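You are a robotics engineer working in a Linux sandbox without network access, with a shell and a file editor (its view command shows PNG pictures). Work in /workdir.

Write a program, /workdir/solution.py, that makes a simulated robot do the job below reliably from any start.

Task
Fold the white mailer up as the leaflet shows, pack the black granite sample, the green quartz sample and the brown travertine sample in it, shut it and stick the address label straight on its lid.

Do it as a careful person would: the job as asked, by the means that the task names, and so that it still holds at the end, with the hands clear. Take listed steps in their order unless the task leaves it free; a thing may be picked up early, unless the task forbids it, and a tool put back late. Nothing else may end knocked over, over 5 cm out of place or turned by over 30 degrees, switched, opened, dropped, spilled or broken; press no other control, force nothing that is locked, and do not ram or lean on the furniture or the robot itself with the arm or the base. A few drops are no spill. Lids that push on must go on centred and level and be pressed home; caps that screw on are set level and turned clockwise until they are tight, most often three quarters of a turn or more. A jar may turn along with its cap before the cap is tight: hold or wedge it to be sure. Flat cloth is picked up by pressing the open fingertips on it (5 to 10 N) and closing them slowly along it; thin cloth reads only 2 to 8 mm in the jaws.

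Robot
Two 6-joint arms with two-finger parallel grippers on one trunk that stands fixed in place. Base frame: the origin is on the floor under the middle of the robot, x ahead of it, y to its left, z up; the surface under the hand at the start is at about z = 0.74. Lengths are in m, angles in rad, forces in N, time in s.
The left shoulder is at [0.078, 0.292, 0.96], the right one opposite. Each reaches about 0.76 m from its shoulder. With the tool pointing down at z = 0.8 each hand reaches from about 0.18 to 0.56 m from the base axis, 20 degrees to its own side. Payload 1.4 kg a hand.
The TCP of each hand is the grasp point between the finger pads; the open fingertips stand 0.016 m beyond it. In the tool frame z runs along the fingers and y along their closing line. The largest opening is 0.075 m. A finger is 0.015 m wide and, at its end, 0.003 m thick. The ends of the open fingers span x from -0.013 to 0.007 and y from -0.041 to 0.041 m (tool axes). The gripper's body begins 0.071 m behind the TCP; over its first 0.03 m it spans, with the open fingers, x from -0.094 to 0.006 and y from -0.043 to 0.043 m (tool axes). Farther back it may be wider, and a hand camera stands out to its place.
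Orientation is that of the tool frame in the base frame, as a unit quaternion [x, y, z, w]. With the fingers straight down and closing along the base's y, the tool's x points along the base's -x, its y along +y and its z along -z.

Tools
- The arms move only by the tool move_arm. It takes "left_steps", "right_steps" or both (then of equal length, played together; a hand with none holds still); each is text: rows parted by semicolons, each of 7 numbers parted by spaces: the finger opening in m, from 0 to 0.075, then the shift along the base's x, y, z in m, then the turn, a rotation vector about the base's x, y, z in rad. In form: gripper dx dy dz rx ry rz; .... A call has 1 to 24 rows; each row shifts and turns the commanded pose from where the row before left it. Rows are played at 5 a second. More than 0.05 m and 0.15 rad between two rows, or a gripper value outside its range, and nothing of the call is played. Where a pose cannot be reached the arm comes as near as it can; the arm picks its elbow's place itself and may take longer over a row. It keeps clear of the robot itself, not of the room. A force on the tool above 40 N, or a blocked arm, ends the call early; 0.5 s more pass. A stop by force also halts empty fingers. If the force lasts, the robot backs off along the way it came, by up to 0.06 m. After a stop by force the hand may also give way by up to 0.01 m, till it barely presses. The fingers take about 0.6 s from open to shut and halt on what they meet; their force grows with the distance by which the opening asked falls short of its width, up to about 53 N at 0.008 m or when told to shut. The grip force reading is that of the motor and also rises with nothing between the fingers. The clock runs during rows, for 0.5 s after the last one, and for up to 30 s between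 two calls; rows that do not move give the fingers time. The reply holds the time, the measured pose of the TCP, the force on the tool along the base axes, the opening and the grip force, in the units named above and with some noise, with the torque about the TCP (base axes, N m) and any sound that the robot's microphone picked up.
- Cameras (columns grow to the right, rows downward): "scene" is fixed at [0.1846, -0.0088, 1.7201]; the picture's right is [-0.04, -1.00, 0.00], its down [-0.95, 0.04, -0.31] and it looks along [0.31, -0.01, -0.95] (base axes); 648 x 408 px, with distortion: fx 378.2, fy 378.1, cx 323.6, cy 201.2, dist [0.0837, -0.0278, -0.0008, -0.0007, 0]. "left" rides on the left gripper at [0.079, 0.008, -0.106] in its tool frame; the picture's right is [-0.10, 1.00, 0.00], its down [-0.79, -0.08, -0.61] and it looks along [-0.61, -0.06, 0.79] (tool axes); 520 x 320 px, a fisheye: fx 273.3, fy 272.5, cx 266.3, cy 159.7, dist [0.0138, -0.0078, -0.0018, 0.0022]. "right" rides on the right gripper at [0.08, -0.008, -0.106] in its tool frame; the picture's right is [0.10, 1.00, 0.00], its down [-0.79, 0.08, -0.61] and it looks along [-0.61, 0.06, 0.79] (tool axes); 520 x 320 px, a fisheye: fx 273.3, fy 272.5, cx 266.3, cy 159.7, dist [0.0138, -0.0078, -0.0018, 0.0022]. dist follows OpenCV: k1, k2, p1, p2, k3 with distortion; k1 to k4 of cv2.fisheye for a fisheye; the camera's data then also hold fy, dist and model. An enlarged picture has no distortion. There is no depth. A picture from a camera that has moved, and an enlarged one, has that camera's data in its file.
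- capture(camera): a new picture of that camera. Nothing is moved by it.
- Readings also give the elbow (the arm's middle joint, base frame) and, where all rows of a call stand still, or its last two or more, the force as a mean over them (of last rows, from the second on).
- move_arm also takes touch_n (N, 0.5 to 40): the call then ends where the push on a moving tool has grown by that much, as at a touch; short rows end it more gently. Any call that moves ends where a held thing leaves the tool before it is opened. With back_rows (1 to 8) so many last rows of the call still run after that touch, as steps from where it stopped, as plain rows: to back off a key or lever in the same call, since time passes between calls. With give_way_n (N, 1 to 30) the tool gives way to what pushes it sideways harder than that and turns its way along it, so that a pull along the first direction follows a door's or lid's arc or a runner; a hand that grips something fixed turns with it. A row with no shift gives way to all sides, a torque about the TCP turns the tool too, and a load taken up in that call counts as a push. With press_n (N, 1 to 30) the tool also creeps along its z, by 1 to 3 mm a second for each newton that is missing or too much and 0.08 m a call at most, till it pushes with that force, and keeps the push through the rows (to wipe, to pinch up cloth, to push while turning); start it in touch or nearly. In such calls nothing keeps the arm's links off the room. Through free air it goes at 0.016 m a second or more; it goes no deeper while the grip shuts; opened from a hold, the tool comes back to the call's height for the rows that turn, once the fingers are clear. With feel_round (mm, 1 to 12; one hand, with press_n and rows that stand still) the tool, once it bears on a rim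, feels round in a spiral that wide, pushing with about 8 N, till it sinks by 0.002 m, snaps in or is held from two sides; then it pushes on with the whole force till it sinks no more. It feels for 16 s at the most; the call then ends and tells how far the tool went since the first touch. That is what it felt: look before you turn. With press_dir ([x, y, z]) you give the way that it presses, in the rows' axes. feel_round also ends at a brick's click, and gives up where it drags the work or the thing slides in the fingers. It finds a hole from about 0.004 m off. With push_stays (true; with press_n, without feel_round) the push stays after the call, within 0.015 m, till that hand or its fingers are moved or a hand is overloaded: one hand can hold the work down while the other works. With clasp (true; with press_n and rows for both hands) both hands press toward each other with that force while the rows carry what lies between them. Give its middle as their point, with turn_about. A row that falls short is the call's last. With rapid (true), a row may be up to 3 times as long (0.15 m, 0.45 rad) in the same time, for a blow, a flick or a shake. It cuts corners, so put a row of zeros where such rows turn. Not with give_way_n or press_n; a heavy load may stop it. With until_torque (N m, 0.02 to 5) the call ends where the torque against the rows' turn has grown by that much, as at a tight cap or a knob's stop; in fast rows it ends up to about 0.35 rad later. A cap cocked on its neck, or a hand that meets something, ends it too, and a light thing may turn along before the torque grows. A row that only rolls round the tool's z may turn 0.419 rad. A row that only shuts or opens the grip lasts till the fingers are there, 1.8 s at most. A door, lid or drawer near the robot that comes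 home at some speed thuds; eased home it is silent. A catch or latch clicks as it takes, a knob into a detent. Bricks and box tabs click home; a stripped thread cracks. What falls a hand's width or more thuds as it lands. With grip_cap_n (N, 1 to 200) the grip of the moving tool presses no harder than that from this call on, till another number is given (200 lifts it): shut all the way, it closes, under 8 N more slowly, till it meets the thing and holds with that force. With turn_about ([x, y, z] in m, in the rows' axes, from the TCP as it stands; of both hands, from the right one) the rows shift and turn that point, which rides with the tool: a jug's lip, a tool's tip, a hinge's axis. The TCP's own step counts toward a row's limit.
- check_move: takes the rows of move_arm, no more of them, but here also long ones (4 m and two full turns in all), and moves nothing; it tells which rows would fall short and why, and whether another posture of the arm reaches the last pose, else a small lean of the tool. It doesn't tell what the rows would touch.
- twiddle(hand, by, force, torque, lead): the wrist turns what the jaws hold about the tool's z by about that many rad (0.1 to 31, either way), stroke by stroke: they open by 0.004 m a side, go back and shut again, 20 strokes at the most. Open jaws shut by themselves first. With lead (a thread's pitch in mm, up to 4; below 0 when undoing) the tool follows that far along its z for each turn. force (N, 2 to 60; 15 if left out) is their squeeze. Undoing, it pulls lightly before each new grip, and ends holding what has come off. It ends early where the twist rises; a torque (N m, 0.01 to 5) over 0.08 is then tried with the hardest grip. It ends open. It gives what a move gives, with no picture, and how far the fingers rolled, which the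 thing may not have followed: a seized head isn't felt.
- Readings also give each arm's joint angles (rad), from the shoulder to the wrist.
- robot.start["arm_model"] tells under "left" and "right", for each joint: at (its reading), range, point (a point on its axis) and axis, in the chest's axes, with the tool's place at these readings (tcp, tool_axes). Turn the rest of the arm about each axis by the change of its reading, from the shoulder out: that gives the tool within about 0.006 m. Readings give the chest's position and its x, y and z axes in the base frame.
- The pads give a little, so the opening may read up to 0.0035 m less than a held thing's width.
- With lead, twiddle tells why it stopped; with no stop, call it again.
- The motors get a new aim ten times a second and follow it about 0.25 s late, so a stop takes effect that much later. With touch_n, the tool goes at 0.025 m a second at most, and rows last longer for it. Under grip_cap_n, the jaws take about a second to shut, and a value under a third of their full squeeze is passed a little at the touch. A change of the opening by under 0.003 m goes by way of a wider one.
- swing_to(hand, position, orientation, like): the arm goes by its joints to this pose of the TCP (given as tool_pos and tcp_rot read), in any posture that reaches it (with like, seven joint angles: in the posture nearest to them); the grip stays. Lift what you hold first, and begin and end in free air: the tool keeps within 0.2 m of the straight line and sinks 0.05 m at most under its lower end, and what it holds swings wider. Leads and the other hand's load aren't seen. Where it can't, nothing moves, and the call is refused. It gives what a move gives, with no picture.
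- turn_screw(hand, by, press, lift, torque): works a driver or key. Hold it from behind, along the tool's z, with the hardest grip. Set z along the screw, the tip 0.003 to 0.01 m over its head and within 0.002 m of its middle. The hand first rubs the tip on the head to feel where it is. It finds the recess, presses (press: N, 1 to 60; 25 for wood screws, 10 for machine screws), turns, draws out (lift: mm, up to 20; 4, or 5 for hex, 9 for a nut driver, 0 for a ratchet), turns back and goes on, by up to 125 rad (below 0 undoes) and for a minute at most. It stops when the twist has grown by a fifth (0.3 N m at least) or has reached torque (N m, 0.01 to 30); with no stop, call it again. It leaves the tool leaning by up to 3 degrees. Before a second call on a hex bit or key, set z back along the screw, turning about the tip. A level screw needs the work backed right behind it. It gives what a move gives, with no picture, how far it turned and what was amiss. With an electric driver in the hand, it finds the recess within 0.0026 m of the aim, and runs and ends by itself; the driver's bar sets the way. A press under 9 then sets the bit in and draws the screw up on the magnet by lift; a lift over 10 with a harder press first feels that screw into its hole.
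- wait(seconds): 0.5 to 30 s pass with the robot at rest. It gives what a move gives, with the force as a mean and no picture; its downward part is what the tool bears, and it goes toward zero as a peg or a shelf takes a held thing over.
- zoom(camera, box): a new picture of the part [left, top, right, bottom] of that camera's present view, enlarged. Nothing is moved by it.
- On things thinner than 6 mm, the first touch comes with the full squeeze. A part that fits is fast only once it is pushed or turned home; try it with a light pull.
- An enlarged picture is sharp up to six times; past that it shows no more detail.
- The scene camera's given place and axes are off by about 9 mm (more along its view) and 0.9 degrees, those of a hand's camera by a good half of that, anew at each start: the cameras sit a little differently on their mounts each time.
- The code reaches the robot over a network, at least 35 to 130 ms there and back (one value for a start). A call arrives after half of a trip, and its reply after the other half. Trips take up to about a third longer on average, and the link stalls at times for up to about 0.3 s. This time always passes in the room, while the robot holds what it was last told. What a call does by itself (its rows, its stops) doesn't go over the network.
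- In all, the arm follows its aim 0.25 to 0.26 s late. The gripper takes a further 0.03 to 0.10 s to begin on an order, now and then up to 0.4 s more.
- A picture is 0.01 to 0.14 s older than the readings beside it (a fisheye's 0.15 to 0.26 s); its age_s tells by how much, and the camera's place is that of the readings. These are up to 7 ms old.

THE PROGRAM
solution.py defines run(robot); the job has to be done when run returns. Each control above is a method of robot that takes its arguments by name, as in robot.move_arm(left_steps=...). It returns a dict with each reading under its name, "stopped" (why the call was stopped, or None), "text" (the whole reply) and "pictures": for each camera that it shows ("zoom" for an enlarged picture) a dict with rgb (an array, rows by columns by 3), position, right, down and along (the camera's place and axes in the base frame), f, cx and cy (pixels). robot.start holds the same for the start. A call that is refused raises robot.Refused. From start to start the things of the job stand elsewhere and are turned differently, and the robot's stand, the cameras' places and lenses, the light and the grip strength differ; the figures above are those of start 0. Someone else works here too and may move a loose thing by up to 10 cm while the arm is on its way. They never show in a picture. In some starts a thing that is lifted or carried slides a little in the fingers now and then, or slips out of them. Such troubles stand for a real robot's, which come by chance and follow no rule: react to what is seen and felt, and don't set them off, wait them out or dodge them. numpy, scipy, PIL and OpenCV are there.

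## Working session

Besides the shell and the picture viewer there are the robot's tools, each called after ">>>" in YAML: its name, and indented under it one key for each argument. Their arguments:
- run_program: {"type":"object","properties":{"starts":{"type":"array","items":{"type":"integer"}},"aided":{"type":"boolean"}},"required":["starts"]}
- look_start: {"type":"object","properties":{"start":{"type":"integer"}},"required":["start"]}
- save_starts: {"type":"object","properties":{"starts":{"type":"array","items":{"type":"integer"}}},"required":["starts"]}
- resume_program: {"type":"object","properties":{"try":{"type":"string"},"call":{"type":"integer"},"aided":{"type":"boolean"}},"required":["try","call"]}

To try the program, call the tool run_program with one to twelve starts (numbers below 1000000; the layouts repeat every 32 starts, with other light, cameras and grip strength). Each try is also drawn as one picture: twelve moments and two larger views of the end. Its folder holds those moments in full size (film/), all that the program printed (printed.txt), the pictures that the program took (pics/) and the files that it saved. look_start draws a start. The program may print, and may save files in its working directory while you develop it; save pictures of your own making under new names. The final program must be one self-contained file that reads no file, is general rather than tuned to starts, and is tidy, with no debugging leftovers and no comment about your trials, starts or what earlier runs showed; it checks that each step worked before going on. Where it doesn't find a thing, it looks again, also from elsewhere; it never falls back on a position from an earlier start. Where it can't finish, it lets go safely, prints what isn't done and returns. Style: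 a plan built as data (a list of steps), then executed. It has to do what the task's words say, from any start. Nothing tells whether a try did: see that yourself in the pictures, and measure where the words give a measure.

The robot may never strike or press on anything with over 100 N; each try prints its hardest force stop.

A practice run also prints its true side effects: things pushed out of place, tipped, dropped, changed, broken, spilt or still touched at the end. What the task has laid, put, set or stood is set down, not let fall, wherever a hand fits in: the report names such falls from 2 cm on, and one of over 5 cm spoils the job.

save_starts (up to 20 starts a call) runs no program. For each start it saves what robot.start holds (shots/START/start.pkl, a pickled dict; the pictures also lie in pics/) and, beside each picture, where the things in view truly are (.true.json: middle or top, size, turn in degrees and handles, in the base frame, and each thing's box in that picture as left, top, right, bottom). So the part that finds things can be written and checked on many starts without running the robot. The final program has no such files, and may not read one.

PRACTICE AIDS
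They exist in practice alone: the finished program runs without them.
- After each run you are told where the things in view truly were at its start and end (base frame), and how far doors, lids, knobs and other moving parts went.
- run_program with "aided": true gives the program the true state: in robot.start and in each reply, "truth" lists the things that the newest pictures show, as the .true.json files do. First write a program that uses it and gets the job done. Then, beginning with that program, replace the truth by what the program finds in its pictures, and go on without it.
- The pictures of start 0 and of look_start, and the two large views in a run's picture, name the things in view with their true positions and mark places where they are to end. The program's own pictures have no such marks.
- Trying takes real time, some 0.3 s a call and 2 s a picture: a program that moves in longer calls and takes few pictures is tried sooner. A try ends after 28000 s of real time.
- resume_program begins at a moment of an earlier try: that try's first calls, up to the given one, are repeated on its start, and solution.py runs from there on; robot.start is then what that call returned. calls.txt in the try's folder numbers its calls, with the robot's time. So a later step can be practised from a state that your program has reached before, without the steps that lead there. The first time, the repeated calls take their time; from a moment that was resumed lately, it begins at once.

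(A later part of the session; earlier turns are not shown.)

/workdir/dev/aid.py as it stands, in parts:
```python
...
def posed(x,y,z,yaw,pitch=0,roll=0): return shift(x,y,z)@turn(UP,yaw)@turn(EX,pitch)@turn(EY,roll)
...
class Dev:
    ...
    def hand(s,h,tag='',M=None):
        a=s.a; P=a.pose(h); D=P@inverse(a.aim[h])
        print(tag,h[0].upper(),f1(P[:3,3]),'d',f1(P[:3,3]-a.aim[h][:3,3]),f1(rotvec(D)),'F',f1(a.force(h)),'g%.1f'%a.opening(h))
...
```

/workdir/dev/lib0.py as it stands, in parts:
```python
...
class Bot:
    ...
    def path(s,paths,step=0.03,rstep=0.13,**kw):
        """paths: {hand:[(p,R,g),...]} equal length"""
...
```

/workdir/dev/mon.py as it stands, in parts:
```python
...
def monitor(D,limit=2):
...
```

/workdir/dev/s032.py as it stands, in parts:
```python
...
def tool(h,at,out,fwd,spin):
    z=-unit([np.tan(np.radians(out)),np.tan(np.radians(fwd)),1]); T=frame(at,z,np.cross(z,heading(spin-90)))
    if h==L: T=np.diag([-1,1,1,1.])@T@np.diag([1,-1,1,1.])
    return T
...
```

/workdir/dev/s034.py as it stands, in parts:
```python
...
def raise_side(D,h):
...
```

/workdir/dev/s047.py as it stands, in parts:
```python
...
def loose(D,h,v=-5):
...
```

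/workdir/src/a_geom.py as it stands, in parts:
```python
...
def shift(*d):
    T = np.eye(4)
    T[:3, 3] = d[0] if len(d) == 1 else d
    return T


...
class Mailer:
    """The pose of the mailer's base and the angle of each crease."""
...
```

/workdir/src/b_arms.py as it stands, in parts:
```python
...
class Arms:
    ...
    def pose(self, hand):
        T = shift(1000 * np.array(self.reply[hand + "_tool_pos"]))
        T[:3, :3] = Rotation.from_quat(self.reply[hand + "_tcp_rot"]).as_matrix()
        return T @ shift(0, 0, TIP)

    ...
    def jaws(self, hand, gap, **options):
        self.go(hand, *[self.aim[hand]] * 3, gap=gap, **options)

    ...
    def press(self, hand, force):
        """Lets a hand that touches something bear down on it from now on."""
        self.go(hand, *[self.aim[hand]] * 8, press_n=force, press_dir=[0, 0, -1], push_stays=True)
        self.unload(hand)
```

>>> resume_program:
  try: "053_start12"
  call: 187
  aided: true

```text
start 12: the program ran to its end; ended at 379 s after 12 calls; force stops 0; side effects: none; picture: runs/054_start12/film.png
truly, at the start (base frame, m): white mailer middle [0.388, -0.075, 0.741], turned -77.0 degrees; black granite sample middle [0.343, 0.238, 0.748], turned 100.0 degrees; white mailer inside top [0.392, -0.074, 0.743], turned -77.0 degrees; green quartz sample middle [0.49, 0.26, 0.748], turned -29.0 degrees; brown travertine sample middle [0.6, 0.201, 0.748], turned 55.0 degrees; address label middle [0.621, -0.328, 0.8], turned -96.0 degrees; white mailer front wall middle [0.299, -0.095, 0.741], turned to -0.0 degrees (shut 90.0, open 0.0); white mailer left inner wall middle [0.342, 0.122, 0.741], turned to 0.0 degrees (shut 90.0, open 0.0); white mailer left wall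 top middle [0.351, 0.083, 0.741], turned to 0.0 degrees (shut 90.0, open 0.0); white mailer right front ear middle [0.323, -0.197, 0.741], turned to -0.0 degrees (shut 90.0, open 0.0); white mailer left front ear middle [0.277, 0.006, 0.741], turned to -0.0 degrees (shut 90.0, open 0.0); white mailer left outer wall middle [0.361, 0.043, 0.741], turned to -0.0 degrees (shut 90.0, open 0.0); white mailer right outer wall middle [0.415, -0.193, 0.741], turned to -0.0 degrees (shut 90.0, open 0.0); white mailer left back ear middle [0.452, 0.047, 0.741], turned to 0.0 degrees (shut 90.0, open 0.0); white mailer back wall middle [0.477, -0.054, 0.741], turned to -0.0 degrees (shut 90.0, open 0.0); white mailer right wall top middle [0.424, -0.233, 0.741], turned to 0.0 degrees (shut 90.0, open 0.0)
truly, at the end (base frame, m): white mailer middle [0.398, -0.06, 0.741], turned -92.0 degrees; white mailer inside top [0.402, -0.06, 0.743], turned -92.0 degrees; green quartz sample middle [0.49, 0.26, 0.748], turned -29.0 degrees; brown travertine sample middle [0.6, 0.201, 0.748], turned 55.0 degrees; address label middle [0.621, -0.328, 0.8], turned -96.0 degrees; white mailer right wall top middle [0.395, -0.14, 0.817], turned to 87.6 degrees (shut 90.0, open 0.0); white mailer left lid wing middle [0.458, 0.038, 0.868], turned to -0.8 degrees (shut 90.0, open 0.0); white mailer right lid wing middle [0.451, -0.162, 0.868], turned to -0.5 degrees (shut 90.0, open 0.0); white mailer right inner wall middle [0.395, -0.136, 0.78], turned to 91.9 degrees (shut 90.0, open 0.0); white mailer right outer wall middle [0.395, -0.143, 0.779], turned to 89.6 degrees (shut 90.0, open 0.0); white mailer right front ear middle [0.365, -0.139, 0.777], turned to 89.5 degrees (shut 90.0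, open 0.0); white mailer left back ear middle [0.432, 0.026, 0.778], turned to 73.6 degrees (shut 90.0, open 0.0); white mailer left front ear middle [0.37, 0.028, 0.777], turned to 72.9 degrees (shut 90.0, open 0.0); white mailer lid middle [0.454, -0.062, 0.869], turned to -0.8 degrees (shut 90.0, open 0.0); white mailer left outer wall middle [0.402, 0.061, 0.742], turned to 0.0 degrees (shut 90.0, open 0.0); white mailer back wall middle [0.452, -0.062, 0.779], turned to 89.1 degrees (shut 90.0, open 0.0)
truly, parts that move: white mailer front wall turns from 90 (shut) to 0 (open) degrees: -0 at the start, -0 to 90.6 on the way, 90.6 at the end; white mailer left inner wall turns from 90 (shut) to 0 (open) degrees: 0 at the start, 0 to 0 on the way, 0 at the end; white mailer left wall top turns from 90 (shut) to 0 (open) degrees: 0 at the start, 0 to 0.4 on the way, 0.4 at the end; white mailer right front ear turns from 90 (shut) to 0 (open) degrees: -0 at the start, -0 to 89.5 on the way, 89.5 at the end; white mailer left front ear turns from 90 (shut) to 0 (open) degrees: -0 at the start, -0 to 89.2 on the way, 72.9 at the end; white mailer left outer wall turns from 90 (shut) to 0 (open) degrees: -0 at the start, -0 to 8.4 on the way, 0 at the end; white mailer right outer wall turns from 90 (shut) to 0 (open) degrees: -0 at the start, -0 to 89.9 on the way, 89.6 at the end; white mailer left back ear turns from 90 (shut) to 0 (open) degrees: 0 at the start, 0 to 90.2 on the way, 73.6 at the end
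```

```bash
cd /workdir; R=$(ls -d runs/* | tail -1); cat $R/log.txt | cut -c1-270
```

```text
   guide t=366 (403 -65 742) (-90 0 0) e1 back=89 front=90 LBE=90 LFE=89 LO=1 LW=-1 RBE=90? RFE=90 RI=100 RO=90 RT=79
 R (405 -142 762) d (-4 1 -4) (1 1 1) F (-0 3 -1) g11.6
   touch t=367 (403 -65 742) (-90 0 0) e1 back=89 front=90 LBE=90 LFE=89 LO=1 LW=-1 RBE=90? RFE=90 RI=99 RO=90 RT=81 heard: click, click
 R (406 -142 760) d (0 0 0) (0 0 -0) F (0 1 0) g11.1
['heard: click, click', "stopped in row 1 (right hand): the force on the tool changed by as much as was asked; the commanded pose now lies on the row's line, as far along as the tool got"]
   press 10 t=369 (403 -64 742) (-90 0 0) e1 back=89 front=90 LBE=90 LFE=89 LO=1 LW=-1 RBE=90? RFE=90 RI=96 RO=90 RT=84
 R (407 -141 755) d (0 0 0) (-0 -0 0) F (-2 -1 10) g11.1
[]
   press 18 t=371 (403 -64 742) (-90 0 0) e1 back=89 front=90 LBE=90 LFE=89 LO=1 LW=-1 RBE=90? RFE=90 RI=93 RO=90 RT=88
 R (407 -141 753) d (0 0 0) (0 0 0) F (-6 -2 25) g11.1
[]
   press 28 t=373 (403 -64 742) (-90 0 0) e1 back=89 front=90 LBE=90 LFE=89 LO=1 LW=-1 RBE=90? RFE=90 RI=93 RO=90 RT=88
 R (407 -141 753) d (0 0 0) (-0 -0 -0) F (-7 -3 27) g11.1
[]
   open t=375 (404 -64 742) (-90 0 0) e1 back=89 front=90 LBE=90 LFE=89 LO=1 LW=-1 RBE=90? RFE=90 RI=92 RO=90 RT=88
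   done t=376 (404 -64 742) (-89 0 0) e1 back=89 front=90 LBE=90 LFE=89 LO=1 LW=-1? RBE=90? RFE=90 RI=92 RO=90 RT=88
   L off t=379 (398 -60 742) (-92 0 0) e1 back=89 front=90? LBE=74 LFE=73 LW=-1 lid=-1 RBE=90? RFE=90 RI=92 RO=90 RT=88
    t=379 (398 -60 742) (-92 0 0) e1 back=89 front=90? LBE=74 LFE=73 LW=-1 lid=-1 RBE=90? RFE=90 RI=92 RO=90 RT=88
```

```bash
cd /workdir
cat runs/054_start12/calls.txt | tail -13 | tr '\n' ';'
cat > dev/s055.py <<'E'
import sys; sys.path.insert(0,'/workdir/dev')
from s051 import *
def seat(D,h,off):
    a=D.a; M=D.M()
    def Q(hh,t=32,v=6): return off@M.pose@tool(h,(80,v,hh),0,-t,0)
    a.go(h,*[Q(25,25,-5)]*2,gap=14,grip_cap_n=200); a.go(h,*[Q(25,25,-5)]*4,gap=0); D.box('squeezed'); D.hand(h)
    a.go(h,Q(25),Q(25),gap=11,step=8); D.box('guide'); a.go(h,Q(-5),touch_n=7); D.box('touch'); D.hand(h)
    a.press(h,18); D.box('pressed'); D.hand(h)
E
cat > solution.py <<'E'
import sys; sys.path.insert(0,'/workdir/dev')
from s055 import *
@guarded
def run(D):
    a=D.a; D.T.M=M=Mailer(posed(403,-64,741.5,-90),{'front':90,'back':89,'right front ear':90,'right back ear':90,'left front ear':90,'left back ear':90,'right outer':90,'right top':88,'right inner':92}); a.gap[L]=0; a.gap[R]=11; monitor(D)
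    D.skip={L:('left back ear','left front ear'),R:('right inner','right top','right outer')}
    a.jaws(R,0); a.press(R,16); a.jaws(L,36); a.go(L,a.aim[L]@shift(0,0,-30),shift(0,0,80)@a.aim[L]@shift(0,0,-40)); D.box('L off'); a.go(L,shift(0,100,0)@a.aim[L])
    D.skip[L]=('left inner','left top','left outer'); raise_side(D,L); D.r.capture(camera='scene'); off=loose(D,L); seat(D,L,off); D.r.capture(camera='scene')
E
```

```text
187 363.1 s move_arm;188 364.4 s move_arm;189 365.7 s move_arm;190 366.8 s move_arm;191 369.0 s move_arm;192 371.2 s move_arm;193 373.4 s move_arm;194 374.8 s move_arm;195 376.2 s move_arm;196 376.3 s capture;197 377.7 s move_arm;198 379.1 s move_arm;199 379.2 s capture;
```

>>> resume_program:
  try: "054_start12"
  call: 192
  aided: true

```text
start 12: the program ran to its end; ended at 443 s after 42 calls; force stops 0; side effects: sample box left back ear is still touched; sample box right side is still touched; sample box right inner is still touched; sample box left front ear is still touched; sample box right roll is still touched; picture: runs/055_start12/film.png
truly, at the start (base frame, m): white mailer middle [0.388, -0.075, 0.741], turned -77.0 degrees; black granite sample middle [0.343, 0.238, 0.748], turned 100.0 degrees; white mailer inside top [0.392, -0.074, 0.743], turned -77.0 degrees; green quartz sample middle [0.49, 0.26, 0.748], turned -29.0 degrees; brown travertine sample middle [0.6, 0.201, 0.748], turned 55.0 degrees; address label middle [0.621, -0.328, 0.8], turned -96.0 degrees; white mailer front wall middle [0.299, -0.095, 0.741], turned to -0.0 degrees (shut 90.0, open 0.0); white mailer left inner wall middle [0.342, 0.122, 0.741], turned to 0.0 degrees (shut 90.0, open 0.0); white mailer left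 wall top middle [0.351, 0.083, 0.741], turned to 0.0 degrees (shut 90.0, open 0.0); white mailer right front ear middle [0.323, -0.197, 0.741], turned to -0.0 degrees (shut 90.0, open 0.0); white mailer left front ear middle [0.277, 0.006, 0.741], turned to -0.0 degrees (shut 90.0, open 0.0); white mailer left outer wall middle [0.361, 0.043, 0.741], turned to -0.0 degrees (shut 90.0, open 0.0); white mailer right outer wall middle [0.415, -0.193, 0.741], turned to -0.0 degrees (shut 90.0, open 0.0); white mailer left back ear middle [0.452, 0.047, 0.741], turned to 0.0 degrees (shut 90.0, open 0.0); white mailer back wall middle [0.477, -0.054, 0.741], turned to -0.0 degrees (shut 90.0, open 0.0); white mailer right wall top middle [0.424, -0.233, 0.741], turned to 0.0 degrees (shut 90.0, open 0.0)
truly, at the end (base frame, m): white mailer middle [0.413, -0.066, 0.743], turned -93.0 degrees; white mailer inside top [0.417, -0.066, 0.745], turned -93.0 degrees; green quartz sample middle [0.49, 0.26, 0.748], turned -29.0 degrees; brown travertine sample middle [0.6, 0.201, 0.748], turned 55.0 degrees; address label middle [0.621, -0.328, 0.8], turned -96.0 degrees; white mailer right outer wall middle [0.407, -0.149, 0.781], turned to 89.6 degrees (shut 90.0, open 0.0); white mailer right front ear middle [0.376, -0.144, 0.779], turned to 89.5 degrees (shut 90.0, open 0.0); white mailer left back ear middle [0.447, 0.018, 0.78], turned to 78.2 degrees (shut 90.0, open 0.0); white mailer left front ear middle [0.384, 0.019, 0.779], turned to 81.5 degrees (shut 90.0, open 0.0); white mailer left outer wall middle [0.419, 0.055, 0.743], turned to 0.6 degrees (shut 90.0, open 0.0); white mailer right wall top middle [0.407, -0.146, 0.818], turned to 89.6 degrees (shut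 90.0, open 0.0); white mailer left wall top middle [0.421, 0.096, 0.746], turned to 29.2 degrees (shut 90.0, open 0.0); white mailer front wall middle [0.356, -0.063, 0.778], turned to 87.4 degrees (shut 90.0, open 0.0); white mailer back wall middle [0.467, -0.068, 0.782], turned to 88.5 degrees (shut 90.0, open 0.0); white mailer left inner wall middle [0.422, 0.131, 0.765], turned to -0.9 degrees (shut 90.0, open 0.0); white mailer left lid wing middle [0.473, 0.031, 0.871], turned to -1.5 degrees (shut 90.0, open 0.0)
truly, parts that move: white mailer front wall turns from 90 (shut) to 0 (open) degrees: -0 at the start, -0 to 90 on the way, 87.4 at the end; white mailer left inner wall turns from 90 (shut) to 0 (open) degrees: 0 at the start, -0.9 to 12.6 on the way, -0.9 at the end; white mailer left wall top turns from 90 (shut) to 0 (open) degrees: 0 at the start, 0 to 64.4 on the way, 29.2 at the end; white mailer right front ear turns from 90 (shut) to 0 (open) degrees: -0 at the start, -0 to 89.9 on the way, 89.5 at the end; white mailer left front ear turns from 90 (shut) to 0 (open) degrees: -0 at the start, -0 to 89.2 on the way, 81.5 at the end; white mailer left outer wall turns from 90 (shut) to 0 (open) degrees: -0 at the start, -0 to 15.4 on the way, 0.6 at the end; white mailer right outer wall turns from 90 (shut) to 0 (open) degrees: -0 at the start, -0 to 90.3 on the way, 89.6 at the end; white mailer left back ear turns from 90 (shut) to 0 (open) degrees: 0 at the start, 0 to 89.9 on the way, 78.2 at the end
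```

```bash
cd /workdir; R=$(ls -d runs/* | tail -1); cat $R/log.txt | cut -c1-200
```

```text
      ! run:7 R body -3 RT R fing -3 RBE
      ! run:7 R body -3 RT R fing -3 RBE
      ! run:7 L body 0 LFE
   L off t=378 (405 -66 742) (-91 0 0) e1 back=89 front=88 LBE=74 LFE=67 LW=-1 RBE=90? RFE=90 RI=92 RO=90 RT=89
z0 -8.152535047385982 [-0.6587 -0.016  -0.9521]
   lift t=389 (408 -66 744) (-92 0 2) e1 back=89 front=88 LBE=74? LFE=67 LI=6 LO=4 LT=6 LW=-1? lid=-1? RBE=90? RFE=90 RI=91 RO=90 RT=89
   walk t=397 (410 -68 745) (-94 1 2) e0 back=89 front=88 LBE=74? LFE=67 LI=6 LO=8 LT=7 LW=-1? lid=-1? RBE=90? RFE=90 RI=91 RO=90 RT=89
   phi 30 t=398 (410 -67 745) (-93 0 2) e1 back=89 front=87 LBE=74? LFE=67 LI=12 LO=14 LT=14 LW=-1 lid=-1? RBE=90? RFE=90 RI=91 RO=90 RT=89
   phi 45 t=400 (410 -67 745) (-93 0 2) e1 back=89 front=87 LBE=74? LFE=67 LI=13 LO=15 LT=39 LW=-1 lid=-1? RBE=90? RFE=90 RI=91 RO=90 RT=89
   phi 60 t=401 (410 -67 745) (-93 0 2) e1 back=89 front=87 LBE=74 LFE=68 LI=11 LO=15? LT=64 LW=-1 lid=-1? RBE=90? RFE=90 RI=91 RO=90 RT=89
   phi 75 t=402 (410 -67 745) (-93 0 2) e1 back=89 front=87 LBE=74 LFE=68 LI=11? LO=15? LT=64? LW=-1 lid=-1 RBE=90? RFE=90 RI=91 RO=90 RT=90
      ! raise_side:15 L body -9 flap
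   phi 90 t=403 (415 -71 747) (-97 0 4) e1 back=89 front=87 LBE=74 LFE=68 LI=11? LO=15? LT=64? LW=-1 RBE=90? RFE=90 RI=90 RO=90 RT=90
      ! raise_side:15 L body -10 flap L fing -0 lid L other 2 
   phi 102 t=405 (422 -77 750) (-102 -0 6) e1 back=89 front=87 LBE=74 LFE=68 LI=11? LO=15? LT=64? LW=-1 lid=-6 RBE=90? RFE=90 RI=88 RO=90 RT=92
      ! raise_side:16 L fing 1 flap
   raised t=415 (411 -67 746) (-93 1 3) e1 back=89 front=87 LBE=74? LFE=68? LI=-1 LO=15? LT=29 LW=-1 lid=-1 RBE=90? RFE=90 RI=90 RO=90 RT=91
   outside t=420 (411 -66 746) (-92 1 3) e1 back=89 front=87 LBE=74? LFE=68? LI=-1 LT=29 LW=-1? lid=-1? RBE=90? RFE=90 RI=90 RO=90 RT=91
 L (418 162 824) d (-0 -0 2) (-0 0 -0) F (1 -1 -0) g75.1
   (125, 122, 25) t=422 (411 -66 746) (-92 1 3) e0 back=89 front=87 LBE=74? LFE=68 LI=-1 LT=29 LW=-1 lid=-1? RBE=90? RFE=90 RI=90 RO=90 RT=91
   (88, 132, 20) t=424 (411 -66 746) (-92 1 3) e1 back=89 front=87 LBE=74 LFE=68 LI=-1? LT=29? LW=-1 lid=-1? RBE=90? RFE=90 RI=90 RO=90 RT=91
   (55, 125, 20) t=425 (411 -66 746) (-92 1 3) e1 back=89 front=87 LBE=74 LFE=68 LI=-1? LT=29? LW=-1 lid=-1 RBE=90? RFE=90 RI=90 RO=90 RT=91
   (33, 106, 20) t=426 (411 -66 746) (-92 1 3) e1 back=89 front=87 LBE=74 LFE=68 LI=-1? LT=29? LW=-1 lid=-1 RBE=90? RFE=90 RI=90 RO=90 RT=91
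      ! loose:8 L body 1 LW L fing -1 LFE
   (22, 80, 20) t=427 (411 -66 746) (-92 1 2) e1 back=89 front=87 LBE=74 LFE=68 LI=-1? LT=29? LW=-2 lid=-1? RBE=90? RFE=90 RI=90 RO=90 RT=91
      ! loose:11 L fing 0 LFE
   th 200 t=429 (411 -66 746) (-92 1 2) e1 back=89 front=87 LBE=74 LFE=68 LI=-1? LT=29? LW=-2 lid=-1? RBE=90? RFE=90 RI=90 RO=90 RT=91
      ! loose:11 L fing -4 LFE
   th 220 t=430 (411 -65 746) (-92 1 3) e1 back=89 front=87 LBE=74 LFE=72 LI=-1? LT=29? LW=-2 lid=-1? RBE=90? RFE=90 RI=90 RO=90 RT=91
      ! loose:11 L fing -4 LFE
   th 235 t=432 (411 -65 746) (-92 1 3) e0 back=89 front=87 LBE=75 LFE=75 LI=-1? LT=29 LW=-2? lid=-1? RBE=90? RFE=90 RI=90 RO=90 RT=91
      ! loose:11 L fing -5 LBE
   th 248 t=433 (411 -65 746) (-92 1 3) e1 back=89 front=87 LBE=78 LFE=78 LI=-1? LT=29 LW=-2? lid=-1? RBE=90? RFE=90 RI=90 RO=90 RT=91
      ! loose:11 L fing -5 LBE
   th 254 t=434 (411 -65 746) (-92 1 2) e1 back=89 front=87 LBE=81 LFE=80 LI=-1? LT=29 LW=-2? lid=-1? RBE=90? RFE=90 RI=90 RO=90 RT=91
 L (410 7 773) d (-0 1 2) (0 0 -0) F (1 0 1) g23.5
      ! seat:6 L fing -1 LFE
      ! seat:6 L fing -3 LFE
   squeezed t=437 (412 -65 746) (-92 1 3) e1 back=88 front=87 LBE=89 LFE=89 LI=-1? LT=29 LW=-2? lid=-1? RBE=90? RFE=90 RI=90 RO=90 RT=91
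 L (411 11 774) d (0 -3 1) (-1 0 -0) F (2 -2 1) g1.9
   guide t=438 (412 -65 747) (-92 1 3) e1 back=88 front=87 LBE=78 LFE=78 LI=-1? LT=29 LW=-2? lid=-1? RBE=90? RFE=90 RI=90 RO=90 RT=91
      ! seat:7 L body -8 LFE L fing -5 LFE
   touch t=440 (412 -65 746) (-92 2 2) e1 back=88 front=87 LBE=79 LFE=78 LI=-1? LT=29 LW=-2? lid=-1? RBE=90? RFE=90 RI=90 RO=90 RT=91
 L (421 14 759) d (0 0 0) (0 0 0) F (1 -2 2) g11.1
      ! seat:8 L body -4 LFE L fing -5 LBE
   pressed t=442 (413 -66 742) (-93 0 0) e1 back=88 front=87 LBE=78 LFE=82 LI=-1? LT=29 LW=-2? lid=-1? RBE=90? RFE=89 RI=91 RO=90 RT=90
 L (424 16 751) d (0 0 0) (-0 0 0) F (-3 4 16) g11.3
```

```bash
cd /workdir; ls; wc -l src/*.py dev/*.py
```

```text
dev
mont.py
pics
runs
shots
solution.py
src
start0
  135 src/a_geom.py
  130 src/b_arms.py
   64 dev/aid.py
   30 dev/e1.py
  113 dev/fast.py
   24 dev/fit.py
   43 dev/geo.py
   25 dev/kin.py
   21 dev/lay.py
   67 dev/lib0.py
   29 dev/mon.py
   23 dev/ov.py
   89 dev/plan.py
   36 dev/s025.py
   36 dev/s027.py
   13 dev/s030.py
   25 dev/s032.py
   38 dev/s034.py
   17 dev/s040.py
   29 dev/s042.py
   35 dev/s044.py
   26 dev/s047.py
   27 dev/s051.py
    8 dev/s055.py
    1 dev/see.py
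   10 dev/t1.py
   35 dev/xp.py
 1129 total
```

```bash
cd /workdir; cat src/a_geom.py src/b_arms.py
```

```text
"""Folds the mailer, packs the three stone samples, shuts the lid and sticks the label on.

Lengths are in mm and angles in degrees; poses are 4 x 4 matrices.  A hand's pose is that of
the point between its fingertips.  The mailer's frame has u to the right and v toward the lid.
"""
import re

import cv2
import numpy as np
from scipy import ndimage, optimize
from scipy.spatial.transform import Rotation

L, R = "left", "right"
SIDE = {L: -1, R: 1}
OTHER = {L: R, R: L}
EX, EY, UP = np.eye(3)
TABLE = 740.0
CARD = 3.0
TIP = 16.0
WIDE = 75.0


# ---------------------------------------------------------------- geometry

def unit(v):
    v = np.asarray(v, float)
    return v / np.linalg.norm(v)


def shift(*d):
    T = np.eye(4)
    T[:3, 3] = d[0] if len(d) == 1 else d
    return T


def turn(axis, angle, about=(0, 0, 0)):
    T = np.eye(4)
    T[:3, :3] = Rotation.from_rotvec(unit(axis) * np.radians(angle)).as_matrix()
    T[:3, 3] = about - T[:3, :3] @ about
    return T


def frame(at, z, y):
    z = unit(z)
    y = unit(y - z * np.dot(y, z))
    T = shift(at)
    T[:3, :3] = np.column_stack([np.cross(y, z), y, z])
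    return T


def inverse(T):
    return np.linalg.inv(T)


def apply(T, points):
    return np.asarray(points, float) @ T[:3, :3].T + T[:3, 3]


def rotvec(T):
    return np.degrees(Rotation.from_matrix(T[:3, :3]).as_rotvec())


def heading(angle):
    return np.array([np.cos(np.radians(angle)), np.sin(np.radians(angle)), 0.0])


def yaw_of(T):
    return np.degrees(np.arctan2(T[1, 0], T[0, 0]))


def wrap(angle, period=360.0):
    return (angle + period / 2) % period - period / 2


def lying(x, y, yaw, z=TABLE + CARD / 2):
    return shift(x, y, z) @ turn(UP, yaw)


# ---------------------------------------------------------------- the mailer

def blank():
    """The panels of the flat blank: name -> (parent, point on the crease, way out, outline)."""
    def both(half):
        return half + [(-u, v) for u, v in half[::-1]]

    panels = {
        "base": (None, None, None, both([(83.2, -54), (83.2, 54)])),
        "front": ("base", (0, -54), (0, -1), both([(80.3, -128.5), (80.3, -54)])),
        "back": ("base", (0, 54), (0, 1), both([(80.3, 54), (80.3, 128.5)])),
        "lid": ("back", (0, 128.5), (0, 1), both([(72.3, 128.5), (72.3, 233)])),
        "flap": ("lid", (0, 233), (0, 1), both([(67.3, 233), (67.3, 279), (60.9, 294.6), (45.3, 301)])),
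    }
    ear = [(80, 57), (129.3, 57), (129.3, 110.5), (104.5, 125), (80, 126)]
    wing = [(72.3, 130.3), (96, 136.6), (114, 149), (137.5, 175.5), (137.5, 203), (72.3, 225.5)]
    for side, s in SIDE.items():
        for name, parent, at, outline in (
                ("outer", "base", 83.2, [(83.2, -55.2), (158.2, -55.2), (158.2, 55.2), (83.2, 55.2)]),
                ("top", side + " outer", 158.2, [(158.2, -51), (165, -51), (165, 51), (158.2, 51)]),
                ("inner", side + " top", 165, [(165, -51), (237.3, -48), (237.3, 48), (165, 51)]),
                ("back ear", "back", 80, ear),
                ("front ear", "front", 80, [(u, -v) for u, v in ear[::-1]]),
                ("wing", "lid", 72.3, wing)):
            panels[side + " " + name] = (parent, (s * at, 0), (s, 0), [(s * u, v) for u, v in outline[::s]])
    return panels


PANELS = blank()


class Mailer:
    """The pose of the mailer's base and the angle of each crease."""

    def __init__(self, pose, angles=None):
        self.pose = pose
        self.angles = dict(angles or {})

    def bent(self, angles):
        return Mailer(self.pose, {**self.angles, **angles})

    def at(self, pose):
        return Mailer(pose, self.angles)

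    def panel(self, name):
        """The transform from the flat blank to where this panel is."""
        parent, point, out, _ = PANELS[name]
        if parent is None:
            return self.pose
        return self.panel(parent) @ turn(np.cross([*out, 0], UP), self.angles.get(name, 0.0), np.array([*point, 0.0]))

    def point(self, name, u, v, w=0.0):
        return apply(self.panel(name), (u, v, w))

    def grip(self, name, u, v, way, flip=1):
        """A hand with the panel between its fingers, which point along `way` in the flat blank."""
        return self.panel(name) @ frame((u, v, 0), heading(way), flip * UP)


# ---------------------------------------------------------------- the arms

SHOULDER = {L: np.array([60.0, 300, 960]), R: np.array([60.0, -300, 960])}
UPPER_ARM, FOREARM, WRIST_LINK = 264.0, np.array([245.0, 60.0]), 74.0
WRIST = np.array([-44.0, 0, -182.3])


class Trouble(Exception):
    """A step did not work out."""


def joints_for(hand, T):
    """The arm's joint angles (rad) for a hand pose, and how many degrees they keep from their ends."""
    wrist = apply(T, WRIST) - SHOULDER[hand]
    swing = np.arctan2(wrist[1], wrist[0])
    out = heading(np.degrees(swing))
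    z = T[:3, 2]
    sideways = np.arcsin(np.clip(z @ np.cross(UP, out), -1, 1))
    pitch = np.arctan2(-z[2], z @ out)
    top = np.sin(pitch) * out + np.cos(pitch) * UP
    roll = np.arctan2(np.cross(T[:3, 0], top) @ z, -T[:3, 0] @ top)
    far = wrist @ out - 20 - WRIST_LINK * np.cos(pitch)
    high = wrist[2] + WRIST_LINK * np.sin(pitch)
    span, lower = np.hypot(far, high), np.linalg.norm(FOREARM)
    lift = np.arctan2(far, high) - np.arccos(np.clip((UPPER_ARM ** 2 + span ** 2 - lower ** 2) / (2 * UPPER_ARM * span), -1, 1))
    slope = np.arctan2(UPPER_ARM * np.cos(lift) - high, far - UPPER_ARM * np.sin(lift)) + np.arctan2(FOREARM[1], FOREARM[0])
    q = np.array([swing, lift, slope - lift + np.pi / 2, pitch - slope, sideways, roll])
    spare = np.array([170, 103, 86.5, 88, 88, 118]) - np.abs(np.degrees(q) - [0, 15, 88.5, 0, 0, 0])
    return q, min(spare.min(), UPPER_ARM + lower - 8 - span)


def pose_for(hand, q):
    out = heading(np.degrees(q[0]))

    def axes(slope):
        return np.cos(slope) * out - np.sin(slope) * UP, np.sin(slope) * out + np.cos(slope) * UP

    slope = q[1] + q[2] - np.pi / 2
    along, top = axes(slope + q[3])
    wrist = SHOULDER[hand] + 20 * out + UPPER_ARM * axes(q[1])[1] + FOREARM @ axes(slope) + WRIST_LINK * along
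    z = np.cos(q[4]) * along + np.sin(q[4]) * np.cross(UP, out)
    return frame(wrist, z, np.cross(top, z)) @ turn(UP, np.degrees(q[5])) @ shift(-WRIST)


class Arms:
    """Moves the hands through poses and keeps track of what they were last told."""

    def __init__(self, robot):
        self.robot = robot
        self.reply = robot.start
        self.carrying = False
        self.aim = {hand: self.pose(hand) for hand in SIDE}
        self.gap = {hand: min(WIDE, self.opening(hand)) for hand in SIDE}

    def pose(self, hand):
        T = shift(1000 * np.array(self.reply[hand + "_tool_pos"]))
        T[:3, :3] = Rotation.from_quat(self.reply[hand + "_tcp_rot"]).as_matrix()
        return T @ shift(0, 0, TIP)

    def opening(self, hand):
        return 1000 * self.reply[hand + "_opening"]

    def force(self, hand):
        return np.array(self.reply[hand + "_wrist_force"])

    def _rows(self, paths, gaps, step):
        """The rows of move_arm for these poses, and for each row the number of the pose it leads to."""
        rows, leads_to = {hand: [] for hand in paths}, []
        for i in range(len(next(iter(paths.values())))):
            legs = {}
            for hand, poses in paths.items():
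                a, b = (T @ shift(0, 0, -TIP) for T in (poses[i - 1] if i else self.aim[hand], poses[i]))
                legs[hand] = np.r_[(b - a)[:3, 3] / 1000, np.radians(rotvec(b @ inverse(a)))]
            size = max(max(np.linalg.norm(leg[:3]) * 1000, np.linalg.norm(leg[3:]) * 220) for leg in legs.values())
            count = max(1, int(np.ceil(size / step)))
            leads_to += [i] * count
            for hand, leg in legs.items():
                rows[hand] += [" ".join("%.6f" % x for x in (gaps[hand][i] / 1000, *leg / count))] * count
        return rows, leads_to

    def move(self, paths, gaps=None, step=30, **options):
        """Runs the hands through their lists of poses; True where a touch ended it."""
        gaps = {hand: np.broadcast_to((gaps or {}).get(hand, self.gap[hand]), len(poses)) for hand, poses in paths.items()}
        rows, leads_to = self._rows(paths, gaps, step)
        self.gap.update({hand: gaps[hand][-1] for hand in paths})
        for first in range(0, len(leads_to), 24):
            self.reply = self.robot.move_arm(**{hand + "_steps": ";".join(rows[hand][first:first + 24]) for hand in rows}, **options)
            why = self.reply["stopped"]
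            short = "out of reach" in self.reply["text"]
            if why or short:
                self.aim.update({hand: self.pose(hand) for hand in paths})
                if why and "left the tool" in why and not self.carrying:
                    row = re.search(r"row (\d+)", why)
                    rest = leads_to[min(first + (int(row.group(1)) if row else 1), len(leads_to)) - 1]
                    return self.move({hand: paths[hand][rest:] for hand in paths}, {hand: gaps[hand][rest:] for hand in paths}, step, **options)
                if short or "touch_n" not in options:
                    raise Trouble(why or "a pose is out of reach")
                return True
        self.aim.update({hand: poses[-1] for hand, poses in paths.items()})
        return False

    def go(self, hand, *poses, gap=None, **options):
        return self.move({hand: poses}, None if gap is None else {hand: gap}, **options)

    def swing(self, goals, gaps=None):
        """Goes by the joints, so that no wrist runs into its end on the way."""
        for hand in goals:
            self.unload(hand)
        ends = {hand: (joints_for(hand, self.aim[hand])[0], joints_for(hand, T)[0]) for hand, T in goals.items()}
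        count = 1 + int(max(np.abs(b - a).max() for a, b in ends.values()) / 0.25)
        self.move({hand: [pose_for(hand, a + (b - a) * (i + 1) / count) for i in range(count)] for hand, (a, b) in ends.items()}, gaps)

    def jaws(self, hand, gap, **options):
        self.go(hand, *[self.aim[hand]] * 3, gap=gap, **options)

    def settle(self, goals, rounds=1):
        """Makes up for what the soft joints fall short of the goals."""
        for _ in range(rounds):
            self.move({hand: [T @ inverse(self.pose(hand)) @ self.aim[hand]] for hand, T in goals.items()})

    def unload(self, hand):
        """Takes the place of a hand that bears nothing as what it was told."""
        self.aim[hand] = self.pose(hand)

    def press(self, hand, force):
        """Lets a hand that touches something bear down on it from now on."""
        self.go(hand, *[self.aim[hand]] * 8, press_n=force, press_dir=[0, 0, -1], push_stays=True)
        self.unload(hand)
```

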